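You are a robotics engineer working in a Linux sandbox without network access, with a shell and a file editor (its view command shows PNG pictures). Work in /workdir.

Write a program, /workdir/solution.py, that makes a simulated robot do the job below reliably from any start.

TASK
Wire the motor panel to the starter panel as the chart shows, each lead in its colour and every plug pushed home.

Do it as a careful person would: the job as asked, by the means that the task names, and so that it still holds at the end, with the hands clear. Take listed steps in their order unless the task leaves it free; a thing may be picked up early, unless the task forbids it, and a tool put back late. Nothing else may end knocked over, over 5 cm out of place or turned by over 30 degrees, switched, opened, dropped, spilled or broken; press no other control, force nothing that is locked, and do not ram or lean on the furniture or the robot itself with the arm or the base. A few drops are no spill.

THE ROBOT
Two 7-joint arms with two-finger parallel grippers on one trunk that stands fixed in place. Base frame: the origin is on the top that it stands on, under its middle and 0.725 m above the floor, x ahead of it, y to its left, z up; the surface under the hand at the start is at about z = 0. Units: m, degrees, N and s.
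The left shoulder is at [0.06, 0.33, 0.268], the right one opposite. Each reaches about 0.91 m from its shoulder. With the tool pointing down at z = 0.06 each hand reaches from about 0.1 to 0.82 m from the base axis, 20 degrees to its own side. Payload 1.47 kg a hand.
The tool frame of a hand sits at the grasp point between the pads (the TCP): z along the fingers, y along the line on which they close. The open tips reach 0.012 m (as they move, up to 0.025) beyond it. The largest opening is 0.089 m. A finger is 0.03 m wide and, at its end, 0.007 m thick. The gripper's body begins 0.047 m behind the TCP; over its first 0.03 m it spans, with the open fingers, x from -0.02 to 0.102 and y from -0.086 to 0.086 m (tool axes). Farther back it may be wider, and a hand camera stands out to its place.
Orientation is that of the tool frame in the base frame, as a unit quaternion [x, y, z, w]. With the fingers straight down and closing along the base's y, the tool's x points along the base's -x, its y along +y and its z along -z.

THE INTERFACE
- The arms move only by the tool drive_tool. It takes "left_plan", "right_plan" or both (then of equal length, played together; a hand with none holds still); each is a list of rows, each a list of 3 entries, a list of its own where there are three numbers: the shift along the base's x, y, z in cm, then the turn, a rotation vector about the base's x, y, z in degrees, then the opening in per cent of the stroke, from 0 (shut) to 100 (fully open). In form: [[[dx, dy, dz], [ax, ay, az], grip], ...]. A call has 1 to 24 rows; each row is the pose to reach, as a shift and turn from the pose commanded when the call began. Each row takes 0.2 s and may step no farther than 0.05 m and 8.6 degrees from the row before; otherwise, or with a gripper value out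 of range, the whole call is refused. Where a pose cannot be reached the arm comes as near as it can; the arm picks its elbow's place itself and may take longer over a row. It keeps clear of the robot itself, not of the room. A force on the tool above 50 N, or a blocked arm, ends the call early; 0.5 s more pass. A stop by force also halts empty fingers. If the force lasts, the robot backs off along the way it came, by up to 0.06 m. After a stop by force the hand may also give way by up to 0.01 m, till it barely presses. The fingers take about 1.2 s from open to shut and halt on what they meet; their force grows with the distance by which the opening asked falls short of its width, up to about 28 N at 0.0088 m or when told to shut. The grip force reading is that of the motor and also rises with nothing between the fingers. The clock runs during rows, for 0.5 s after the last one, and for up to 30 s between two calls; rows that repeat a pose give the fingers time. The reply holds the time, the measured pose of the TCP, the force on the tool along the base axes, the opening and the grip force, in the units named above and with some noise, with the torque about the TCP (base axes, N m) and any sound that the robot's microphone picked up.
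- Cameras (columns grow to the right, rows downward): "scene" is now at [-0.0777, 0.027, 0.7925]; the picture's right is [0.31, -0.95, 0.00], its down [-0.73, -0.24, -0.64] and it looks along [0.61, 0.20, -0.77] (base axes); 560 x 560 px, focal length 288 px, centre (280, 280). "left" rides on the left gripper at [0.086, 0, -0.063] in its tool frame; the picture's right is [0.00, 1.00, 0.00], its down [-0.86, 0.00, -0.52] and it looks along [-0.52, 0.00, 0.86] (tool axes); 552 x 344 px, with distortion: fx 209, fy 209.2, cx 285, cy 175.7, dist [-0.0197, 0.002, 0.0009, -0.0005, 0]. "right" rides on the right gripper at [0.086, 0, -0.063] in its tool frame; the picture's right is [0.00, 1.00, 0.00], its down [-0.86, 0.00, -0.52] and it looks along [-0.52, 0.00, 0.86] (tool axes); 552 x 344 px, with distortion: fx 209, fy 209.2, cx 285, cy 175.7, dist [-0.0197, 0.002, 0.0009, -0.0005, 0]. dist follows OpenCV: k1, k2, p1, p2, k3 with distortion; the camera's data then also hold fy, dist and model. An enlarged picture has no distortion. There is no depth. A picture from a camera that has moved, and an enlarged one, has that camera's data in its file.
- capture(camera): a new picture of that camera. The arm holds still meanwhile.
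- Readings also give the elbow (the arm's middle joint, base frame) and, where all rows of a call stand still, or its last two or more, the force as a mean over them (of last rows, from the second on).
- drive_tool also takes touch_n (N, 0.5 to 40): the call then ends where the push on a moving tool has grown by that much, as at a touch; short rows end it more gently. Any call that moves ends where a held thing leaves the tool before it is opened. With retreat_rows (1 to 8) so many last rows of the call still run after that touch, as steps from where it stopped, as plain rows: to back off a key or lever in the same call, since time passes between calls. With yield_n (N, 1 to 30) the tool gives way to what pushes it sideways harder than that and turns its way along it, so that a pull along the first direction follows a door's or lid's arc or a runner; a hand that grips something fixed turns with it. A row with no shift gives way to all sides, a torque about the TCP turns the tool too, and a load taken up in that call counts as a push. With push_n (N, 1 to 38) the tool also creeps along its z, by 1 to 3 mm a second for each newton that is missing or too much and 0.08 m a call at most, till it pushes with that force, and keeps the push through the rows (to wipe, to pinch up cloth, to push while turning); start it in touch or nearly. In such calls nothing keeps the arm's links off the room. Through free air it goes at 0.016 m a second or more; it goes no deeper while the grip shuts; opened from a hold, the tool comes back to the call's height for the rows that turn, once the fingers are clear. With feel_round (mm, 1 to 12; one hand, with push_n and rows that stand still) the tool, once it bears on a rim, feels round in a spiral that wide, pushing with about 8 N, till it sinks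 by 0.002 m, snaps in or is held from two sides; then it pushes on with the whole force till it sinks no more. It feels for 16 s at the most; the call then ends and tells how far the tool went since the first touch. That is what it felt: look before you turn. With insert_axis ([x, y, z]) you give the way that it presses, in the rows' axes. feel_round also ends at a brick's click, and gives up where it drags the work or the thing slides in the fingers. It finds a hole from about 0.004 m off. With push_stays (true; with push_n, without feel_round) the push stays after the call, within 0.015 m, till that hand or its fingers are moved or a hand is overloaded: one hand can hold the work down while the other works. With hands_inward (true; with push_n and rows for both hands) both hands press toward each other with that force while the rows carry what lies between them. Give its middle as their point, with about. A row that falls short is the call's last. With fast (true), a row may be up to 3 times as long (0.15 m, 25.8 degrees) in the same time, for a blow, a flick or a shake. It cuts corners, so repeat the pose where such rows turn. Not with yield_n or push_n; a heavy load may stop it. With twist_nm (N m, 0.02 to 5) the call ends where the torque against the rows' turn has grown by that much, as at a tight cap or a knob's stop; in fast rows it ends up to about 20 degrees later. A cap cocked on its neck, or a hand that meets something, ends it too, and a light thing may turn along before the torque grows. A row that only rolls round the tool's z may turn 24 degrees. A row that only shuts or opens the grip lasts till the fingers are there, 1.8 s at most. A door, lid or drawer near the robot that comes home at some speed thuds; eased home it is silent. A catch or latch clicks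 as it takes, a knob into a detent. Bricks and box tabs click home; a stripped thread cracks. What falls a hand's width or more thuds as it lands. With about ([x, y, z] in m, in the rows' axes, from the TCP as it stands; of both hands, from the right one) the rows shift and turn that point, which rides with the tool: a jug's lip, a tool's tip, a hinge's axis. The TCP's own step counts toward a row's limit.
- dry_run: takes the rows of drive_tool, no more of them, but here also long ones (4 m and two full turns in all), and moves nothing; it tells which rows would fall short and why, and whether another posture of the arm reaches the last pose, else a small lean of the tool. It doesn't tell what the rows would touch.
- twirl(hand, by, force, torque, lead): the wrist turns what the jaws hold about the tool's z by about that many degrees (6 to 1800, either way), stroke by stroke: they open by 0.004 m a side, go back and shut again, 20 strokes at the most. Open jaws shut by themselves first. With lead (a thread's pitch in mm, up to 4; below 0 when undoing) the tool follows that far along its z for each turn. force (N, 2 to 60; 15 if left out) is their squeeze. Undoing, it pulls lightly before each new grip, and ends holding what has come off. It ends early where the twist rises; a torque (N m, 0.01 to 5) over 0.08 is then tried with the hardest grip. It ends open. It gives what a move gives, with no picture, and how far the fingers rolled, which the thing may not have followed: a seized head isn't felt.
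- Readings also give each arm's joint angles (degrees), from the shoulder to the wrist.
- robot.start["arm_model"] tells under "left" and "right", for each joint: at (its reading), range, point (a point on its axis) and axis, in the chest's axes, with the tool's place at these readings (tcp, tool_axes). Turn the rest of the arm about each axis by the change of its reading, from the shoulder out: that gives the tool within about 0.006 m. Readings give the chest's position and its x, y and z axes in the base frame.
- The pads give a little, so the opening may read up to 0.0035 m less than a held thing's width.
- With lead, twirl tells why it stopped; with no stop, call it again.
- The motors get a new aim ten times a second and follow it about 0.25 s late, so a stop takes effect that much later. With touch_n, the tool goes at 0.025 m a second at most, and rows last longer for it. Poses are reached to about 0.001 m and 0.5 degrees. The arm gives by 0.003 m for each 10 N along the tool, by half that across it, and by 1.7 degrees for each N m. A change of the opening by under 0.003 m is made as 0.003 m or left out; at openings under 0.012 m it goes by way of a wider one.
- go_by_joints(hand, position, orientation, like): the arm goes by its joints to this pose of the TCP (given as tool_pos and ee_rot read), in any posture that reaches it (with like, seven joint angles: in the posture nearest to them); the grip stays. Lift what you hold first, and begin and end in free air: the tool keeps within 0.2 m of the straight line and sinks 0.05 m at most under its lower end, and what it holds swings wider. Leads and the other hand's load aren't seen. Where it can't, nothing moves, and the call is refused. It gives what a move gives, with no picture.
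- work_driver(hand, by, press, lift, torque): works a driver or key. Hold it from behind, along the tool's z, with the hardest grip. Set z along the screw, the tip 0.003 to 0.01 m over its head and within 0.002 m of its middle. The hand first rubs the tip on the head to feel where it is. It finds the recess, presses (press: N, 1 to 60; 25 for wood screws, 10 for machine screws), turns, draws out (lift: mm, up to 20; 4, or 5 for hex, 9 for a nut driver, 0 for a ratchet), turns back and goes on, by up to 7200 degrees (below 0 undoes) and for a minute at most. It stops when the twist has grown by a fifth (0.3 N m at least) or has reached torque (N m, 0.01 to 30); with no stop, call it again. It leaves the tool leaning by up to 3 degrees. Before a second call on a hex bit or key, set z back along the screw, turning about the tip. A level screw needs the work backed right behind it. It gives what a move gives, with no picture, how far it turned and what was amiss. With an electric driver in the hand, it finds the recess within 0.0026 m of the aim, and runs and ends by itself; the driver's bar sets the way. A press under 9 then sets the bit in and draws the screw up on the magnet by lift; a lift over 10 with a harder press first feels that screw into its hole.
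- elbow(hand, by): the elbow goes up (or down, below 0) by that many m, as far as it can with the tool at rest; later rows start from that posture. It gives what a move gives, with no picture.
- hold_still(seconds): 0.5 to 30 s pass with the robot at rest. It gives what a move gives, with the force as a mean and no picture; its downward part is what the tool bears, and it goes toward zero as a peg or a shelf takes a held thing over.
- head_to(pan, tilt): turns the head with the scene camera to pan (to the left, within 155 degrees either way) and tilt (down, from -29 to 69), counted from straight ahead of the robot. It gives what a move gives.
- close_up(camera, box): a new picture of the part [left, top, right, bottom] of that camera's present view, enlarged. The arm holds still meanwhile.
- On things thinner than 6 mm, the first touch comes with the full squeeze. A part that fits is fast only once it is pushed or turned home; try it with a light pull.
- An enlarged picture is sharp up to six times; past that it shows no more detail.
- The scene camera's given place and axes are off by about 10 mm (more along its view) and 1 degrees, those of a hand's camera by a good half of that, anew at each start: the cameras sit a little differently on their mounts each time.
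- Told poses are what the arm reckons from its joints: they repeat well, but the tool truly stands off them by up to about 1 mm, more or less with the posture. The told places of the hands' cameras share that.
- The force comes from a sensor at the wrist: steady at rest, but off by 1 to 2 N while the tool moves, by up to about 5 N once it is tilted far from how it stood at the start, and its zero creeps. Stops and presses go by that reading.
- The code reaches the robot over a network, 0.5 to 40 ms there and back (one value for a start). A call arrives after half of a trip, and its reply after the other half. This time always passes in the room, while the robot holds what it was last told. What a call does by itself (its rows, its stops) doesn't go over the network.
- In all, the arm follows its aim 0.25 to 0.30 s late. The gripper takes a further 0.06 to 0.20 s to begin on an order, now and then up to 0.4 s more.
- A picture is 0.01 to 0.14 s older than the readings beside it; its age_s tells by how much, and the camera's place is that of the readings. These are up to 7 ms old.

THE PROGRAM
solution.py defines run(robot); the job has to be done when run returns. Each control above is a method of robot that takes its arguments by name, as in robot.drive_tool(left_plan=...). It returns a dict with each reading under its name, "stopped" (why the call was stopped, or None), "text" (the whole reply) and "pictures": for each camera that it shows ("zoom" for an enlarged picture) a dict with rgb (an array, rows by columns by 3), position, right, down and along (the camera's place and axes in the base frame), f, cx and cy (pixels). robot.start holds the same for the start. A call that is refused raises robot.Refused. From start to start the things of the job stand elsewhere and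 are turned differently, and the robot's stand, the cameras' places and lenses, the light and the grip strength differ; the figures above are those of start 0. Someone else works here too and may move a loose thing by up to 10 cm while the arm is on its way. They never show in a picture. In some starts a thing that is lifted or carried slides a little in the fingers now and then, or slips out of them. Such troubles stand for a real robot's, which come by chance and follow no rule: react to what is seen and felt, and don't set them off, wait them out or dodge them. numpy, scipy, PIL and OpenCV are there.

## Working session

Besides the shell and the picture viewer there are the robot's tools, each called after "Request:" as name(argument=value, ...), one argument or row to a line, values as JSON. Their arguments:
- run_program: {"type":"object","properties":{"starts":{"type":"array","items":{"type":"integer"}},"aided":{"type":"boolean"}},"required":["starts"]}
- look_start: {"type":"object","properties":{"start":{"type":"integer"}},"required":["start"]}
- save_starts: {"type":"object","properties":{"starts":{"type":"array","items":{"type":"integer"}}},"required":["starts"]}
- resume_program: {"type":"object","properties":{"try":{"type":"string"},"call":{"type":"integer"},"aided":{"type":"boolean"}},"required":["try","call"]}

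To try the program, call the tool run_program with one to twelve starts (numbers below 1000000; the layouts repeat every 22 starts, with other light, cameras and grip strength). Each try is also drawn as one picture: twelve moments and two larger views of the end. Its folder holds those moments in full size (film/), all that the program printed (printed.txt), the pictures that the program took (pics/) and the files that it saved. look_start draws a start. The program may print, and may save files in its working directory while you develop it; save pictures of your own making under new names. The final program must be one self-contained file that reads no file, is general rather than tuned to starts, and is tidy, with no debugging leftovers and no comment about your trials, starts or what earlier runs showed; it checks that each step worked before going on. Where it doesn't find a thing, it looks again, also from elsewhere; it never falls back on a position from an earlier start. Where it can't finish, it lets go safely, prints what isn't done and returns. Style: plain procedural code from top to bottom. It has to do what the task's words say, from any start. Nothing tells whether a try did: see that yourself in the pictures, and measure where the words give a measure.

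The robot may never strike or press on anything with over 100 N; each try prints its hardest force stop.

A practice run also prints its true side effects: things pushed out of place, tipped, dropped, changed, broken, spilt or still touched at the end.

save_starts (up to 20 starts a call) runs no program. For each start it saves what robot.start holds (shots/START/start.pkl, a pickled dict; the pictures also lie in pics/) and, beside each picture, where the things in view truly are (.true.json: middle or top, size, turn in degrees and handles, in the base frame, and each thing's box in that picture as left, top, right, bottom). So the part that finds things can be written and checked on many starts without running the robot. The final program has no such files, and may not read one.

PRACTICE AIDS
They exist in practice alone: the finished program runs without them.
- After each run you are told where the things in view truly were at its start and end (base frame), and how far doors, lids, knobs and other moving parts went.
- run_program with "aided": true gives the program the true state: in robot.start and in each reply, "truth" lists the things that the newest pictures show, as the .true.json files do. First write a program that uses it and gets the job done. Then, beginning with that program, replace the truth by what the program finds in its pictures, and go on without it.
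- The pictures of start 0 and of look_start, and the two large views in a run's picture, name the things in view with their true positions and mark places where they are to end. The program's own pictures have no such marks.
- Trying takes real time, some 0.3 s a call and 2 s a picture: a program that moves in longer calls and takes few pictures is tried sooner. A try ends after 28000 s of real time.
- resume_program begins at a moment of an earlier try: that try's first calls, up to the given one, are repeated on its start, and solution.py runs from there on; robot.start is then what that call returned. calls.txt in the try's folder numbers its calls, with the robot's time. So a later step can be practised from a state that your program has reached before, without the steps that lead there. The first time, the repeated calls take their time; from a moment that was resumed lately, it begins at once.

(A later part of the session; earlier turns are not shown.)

View /workdir/tmp/b.png

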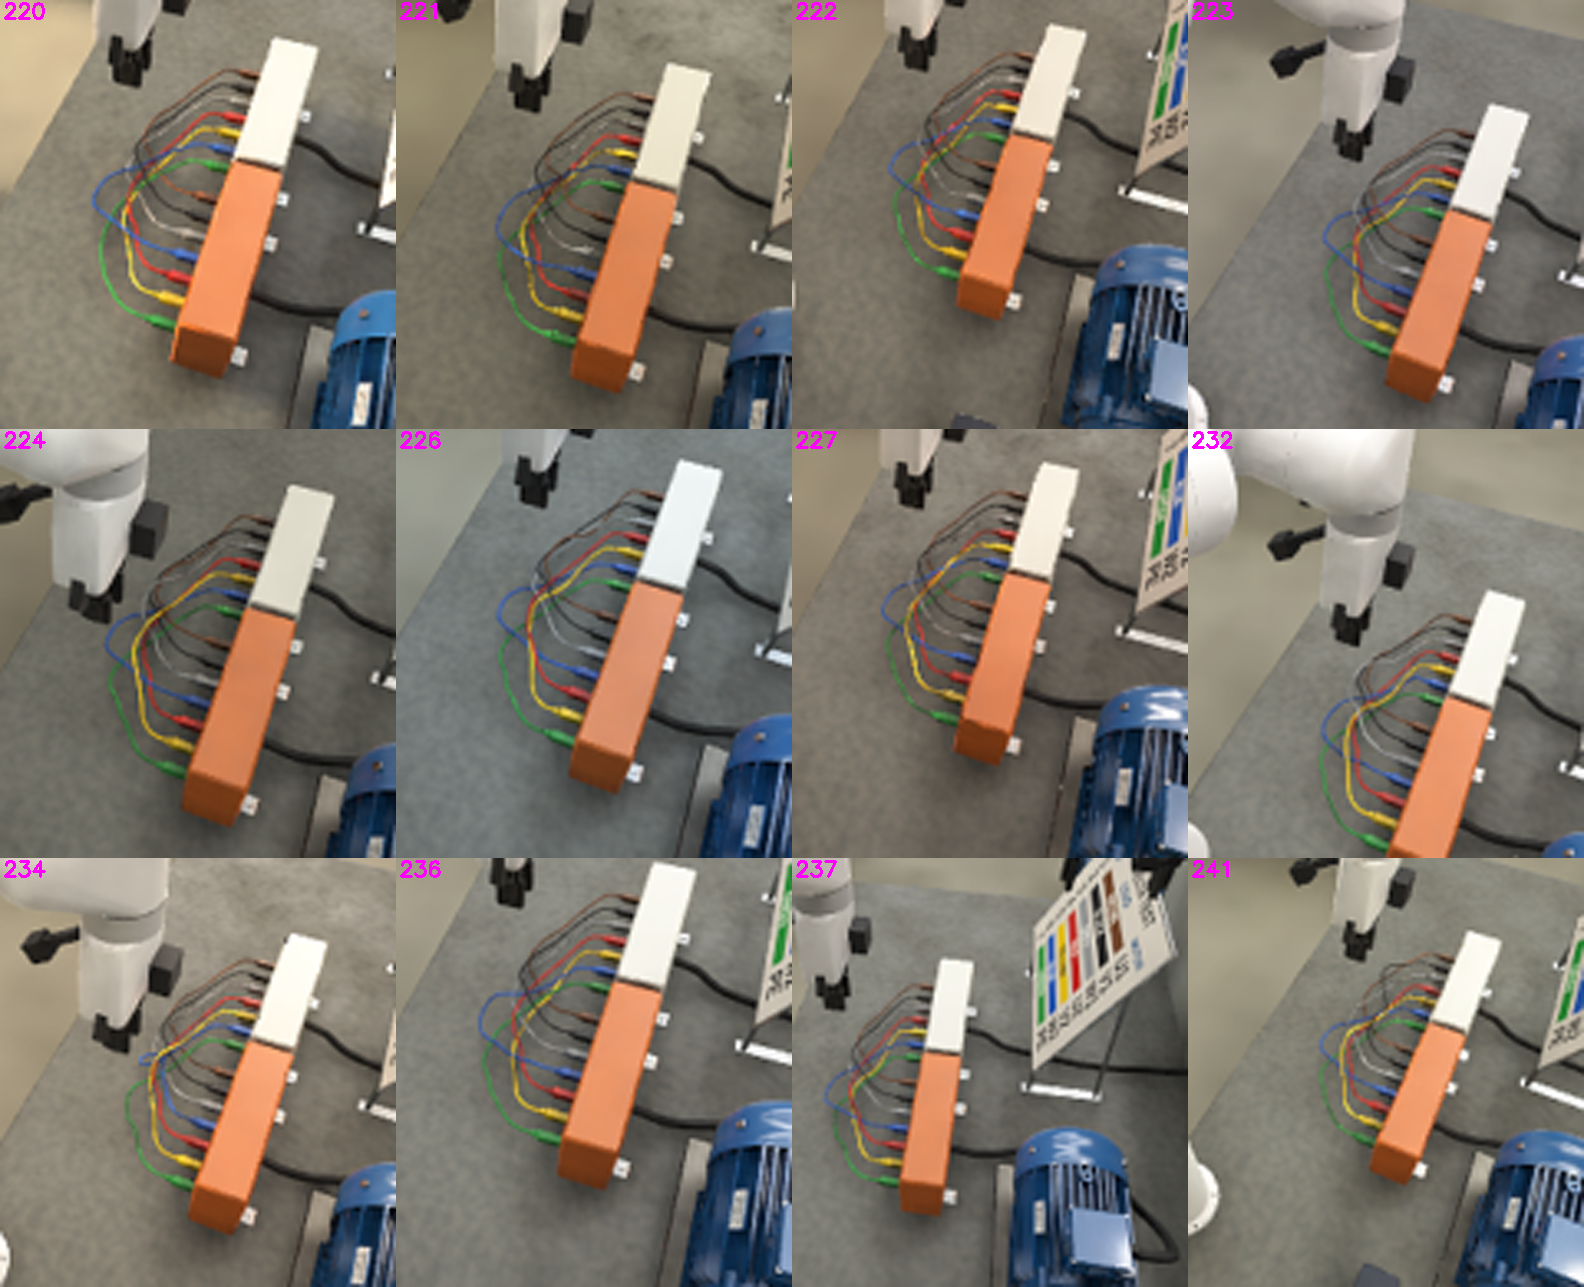

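View /workdir/tmp/a.png

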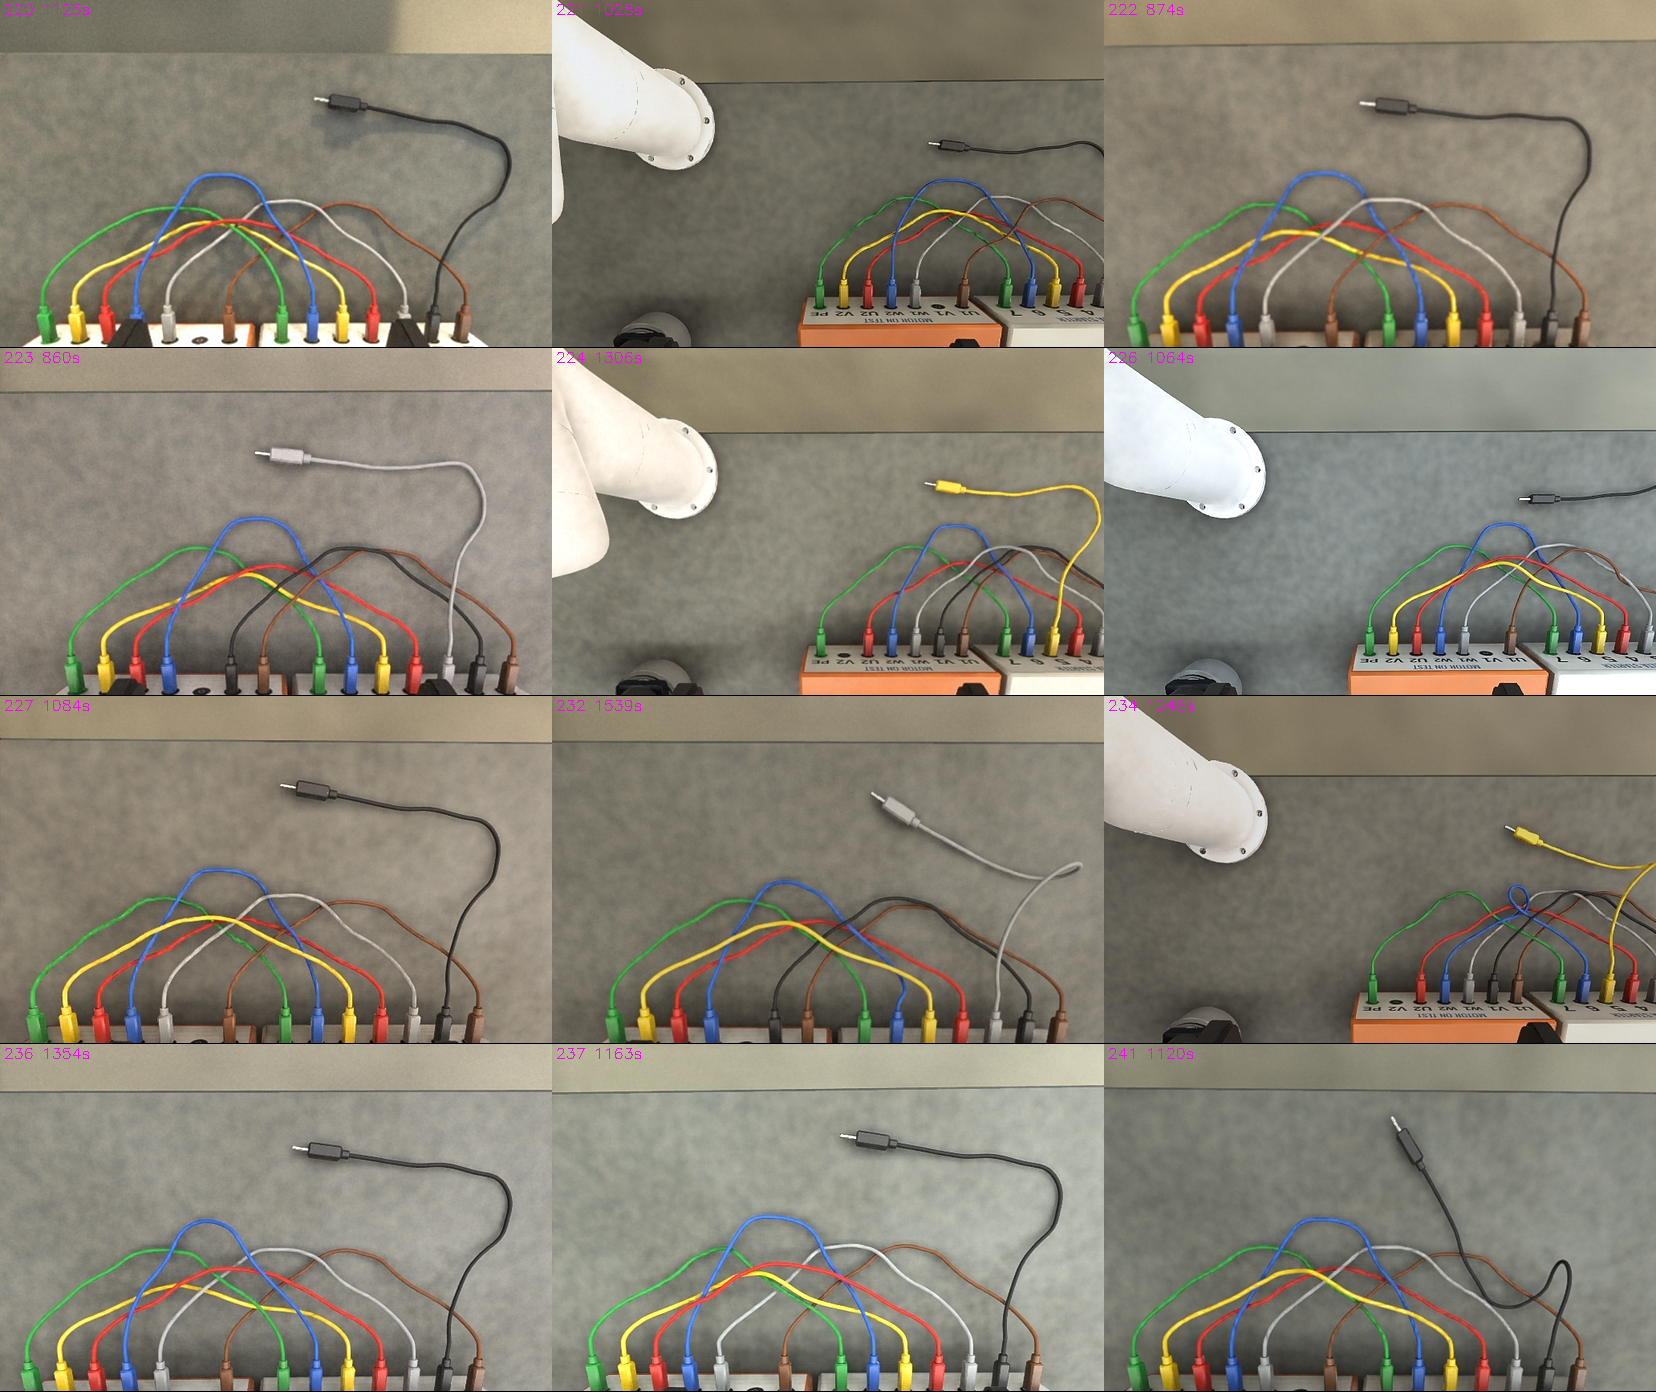

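Request:
run_program(
  starts=[122],
  aided=false,
)

```text
start 122: the program ran to its end; ended at 1301 s after 616 calls; force stops 0; side effects: none; picture: runs/041_start122/film.png
truly, at the start (base frame, m): brown test lead middle [0.533, 0.325, 0.003]; brown plug middle [0.531, 0.202, 0.006], turned 166.0 degrees; brown plug middle [0.476, 0.216, 0.006], turned 166.0 degrees; black test lead middle [0.863, 0.21, 0.003]; black plug middle [0.878, 0.088, 0.006], turned 174.0 degrees; black plug middle [0.823, 0.094, 0.006], turned 174.0 degrees; grey test lead middle [0.274, 0.258, 0.003]; grey plug middle [0.33, 0.148, 0.006], turned -166.0 degrees; grey plug middle [0.275, 0.135, 0.006], turned -166.0 degrees; red test lead middle [0.696, 0.299, 0.003]; red plug middle [0.737, 0.183, 0.006], turned -174.0 degrees; red plug middle [0.681, 0.177, 0.006], turned -174.0 degrees; yellow test lead middle [0.247, 0.357, 0.003]; yellow plug middle [0.23, 0.237, 0.007], turned 157.0 degrees; yellow plug middle [0.175, 0.255, 0.006], turned 159.0 degrees; blue test lead middle [0.567, 0.248, 0.003]
truly, at the end (base frame, m): brown test lead middle [0.602, 0.18, 0.022]; brown plug middle [0.47, 0.088, 0.05], turned 180.0 degrees; black test lead middle [0.569, 0.182, 0.026]; black plug middle [0.7, 0.088, 0.05], turned -180.0 degrees; black plug middle [0.437, 0.088, 0.05], turned 179.0 degrees; grey test lead middle [0.522, 0.172, 0.042]; grey plug middle [0.402, 0.088, 0.05], turned 180.0 degrees; red test lead middle [0.483, 0.17, 0.027]; red plug middle [0.334, 0.088, 0.05], turned 179.0 degrees; yellow test lead middle [0.448, 0.167, 0.032]; yellow plug middle [0.3, 0.088, 0.05], turned 40.0 degrees; yellow plug middle [0.598, 0.088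, 0.05], turned -180.0 degrees; blue test lead middle [0.48, 0.173, 0.022]; blue plug middle [0.564, 0.088, 0.05], turned -180.0 degrees; blue plug middle [0.368, 0.088, 0.05], turned 180.0 degrees; green test lead middle [0.399, 0.18, 0.024]
green: home in the starter panel
green: home in the motor panel
red: home in the starter panel
red: home in the motor panel
brown: dragged clear
brown: home in the starter panel
brown: home in the motor panel
blue: dragged clear
blue: home in the starter panel
blue: home in the motor panel
black: dragged clear
black: home in the starter panel
black: laid out anew
black: home in the motor panel
yellow: dragged clear
yellow: home in the starter panel
yellow: home in the motor panel
grey: dragged clear
grey: home in the starter panel
grey: laid out anew
A plug missed its socket; pressing it straight in the fingers.
grey: plug did not go in
grey: home in the motor panel
All seven leads are wired.
```

```bash
cd /workdir/tmp && python - <<'E'
import cv2,glob,numpy as np
f=sorted(glob.glob('/workdir/runs/041_start122/film/*.png'))[-1]
im=cv2.imread(f)[125:275,275:415]
im=cv2.resize(im,None,fx=5,fy=5,interpolation=cv2.INTER_CUBIC)
cv2.imwrite('b.png',im)
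E
python vt.py 041_start122 2 1.4 e6 e5 e4 e3 e2 e1; cd ..; cmp solution.py solution_v7.py && cmp solution.py runs/041_start122/solution.py && echo same
```

```text
same
```

View /workdir/tmp/b.png

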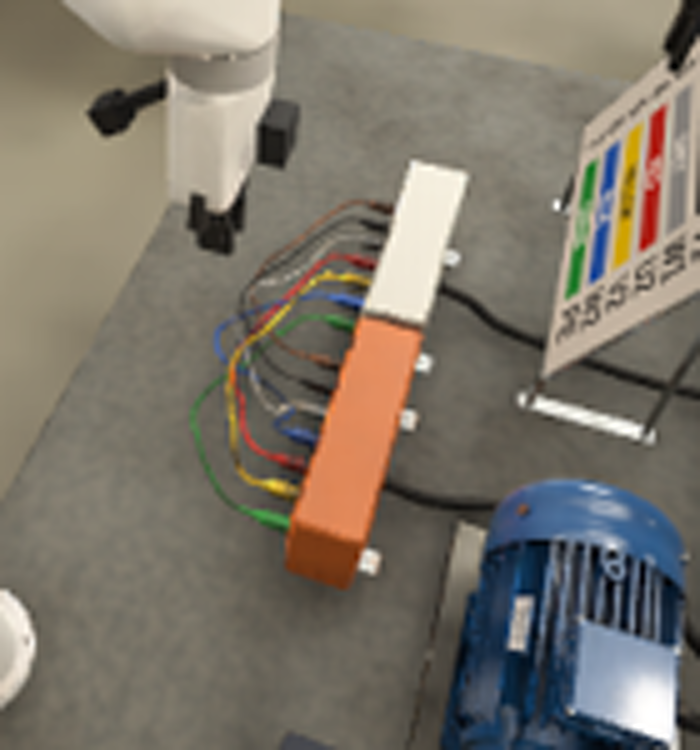

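View /workdir/tmp/a.png

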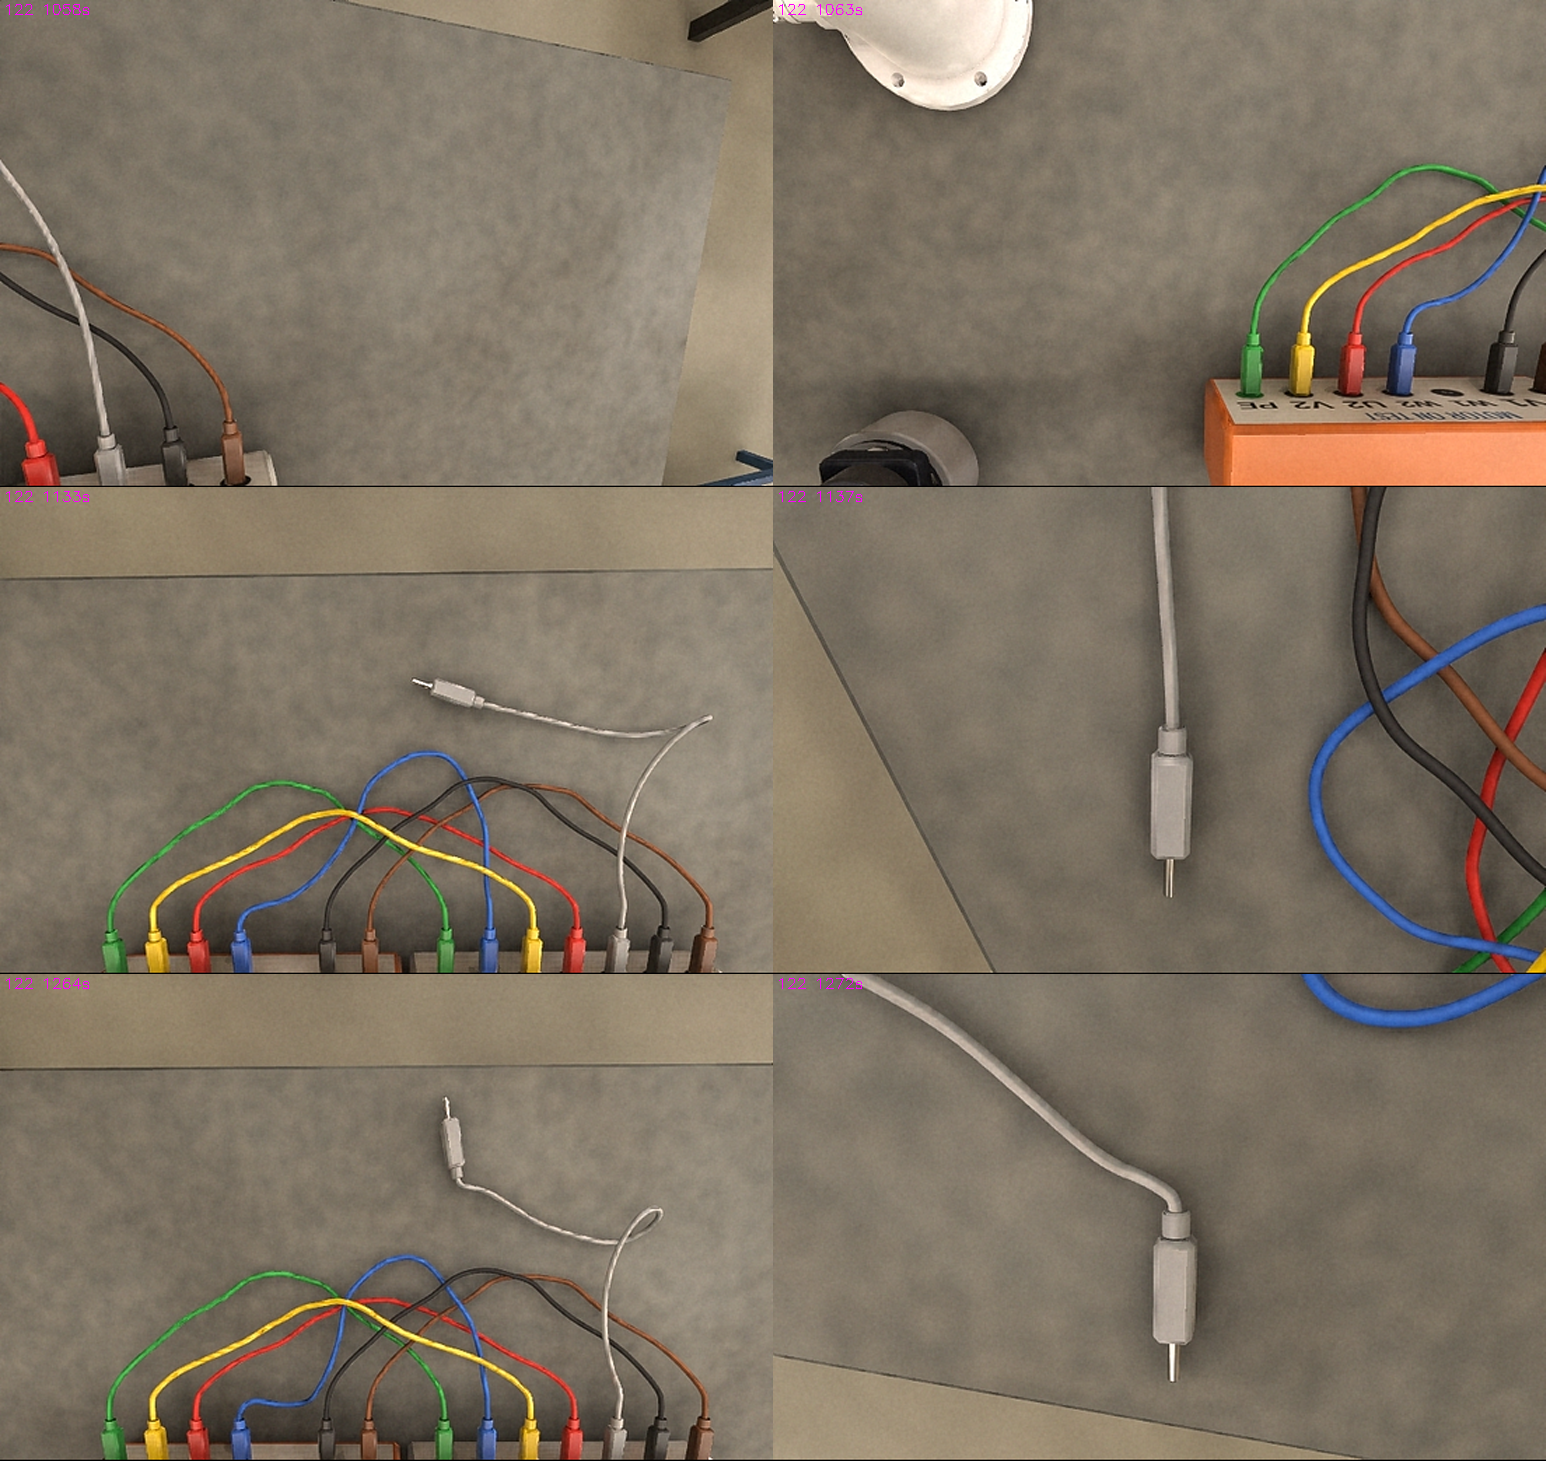

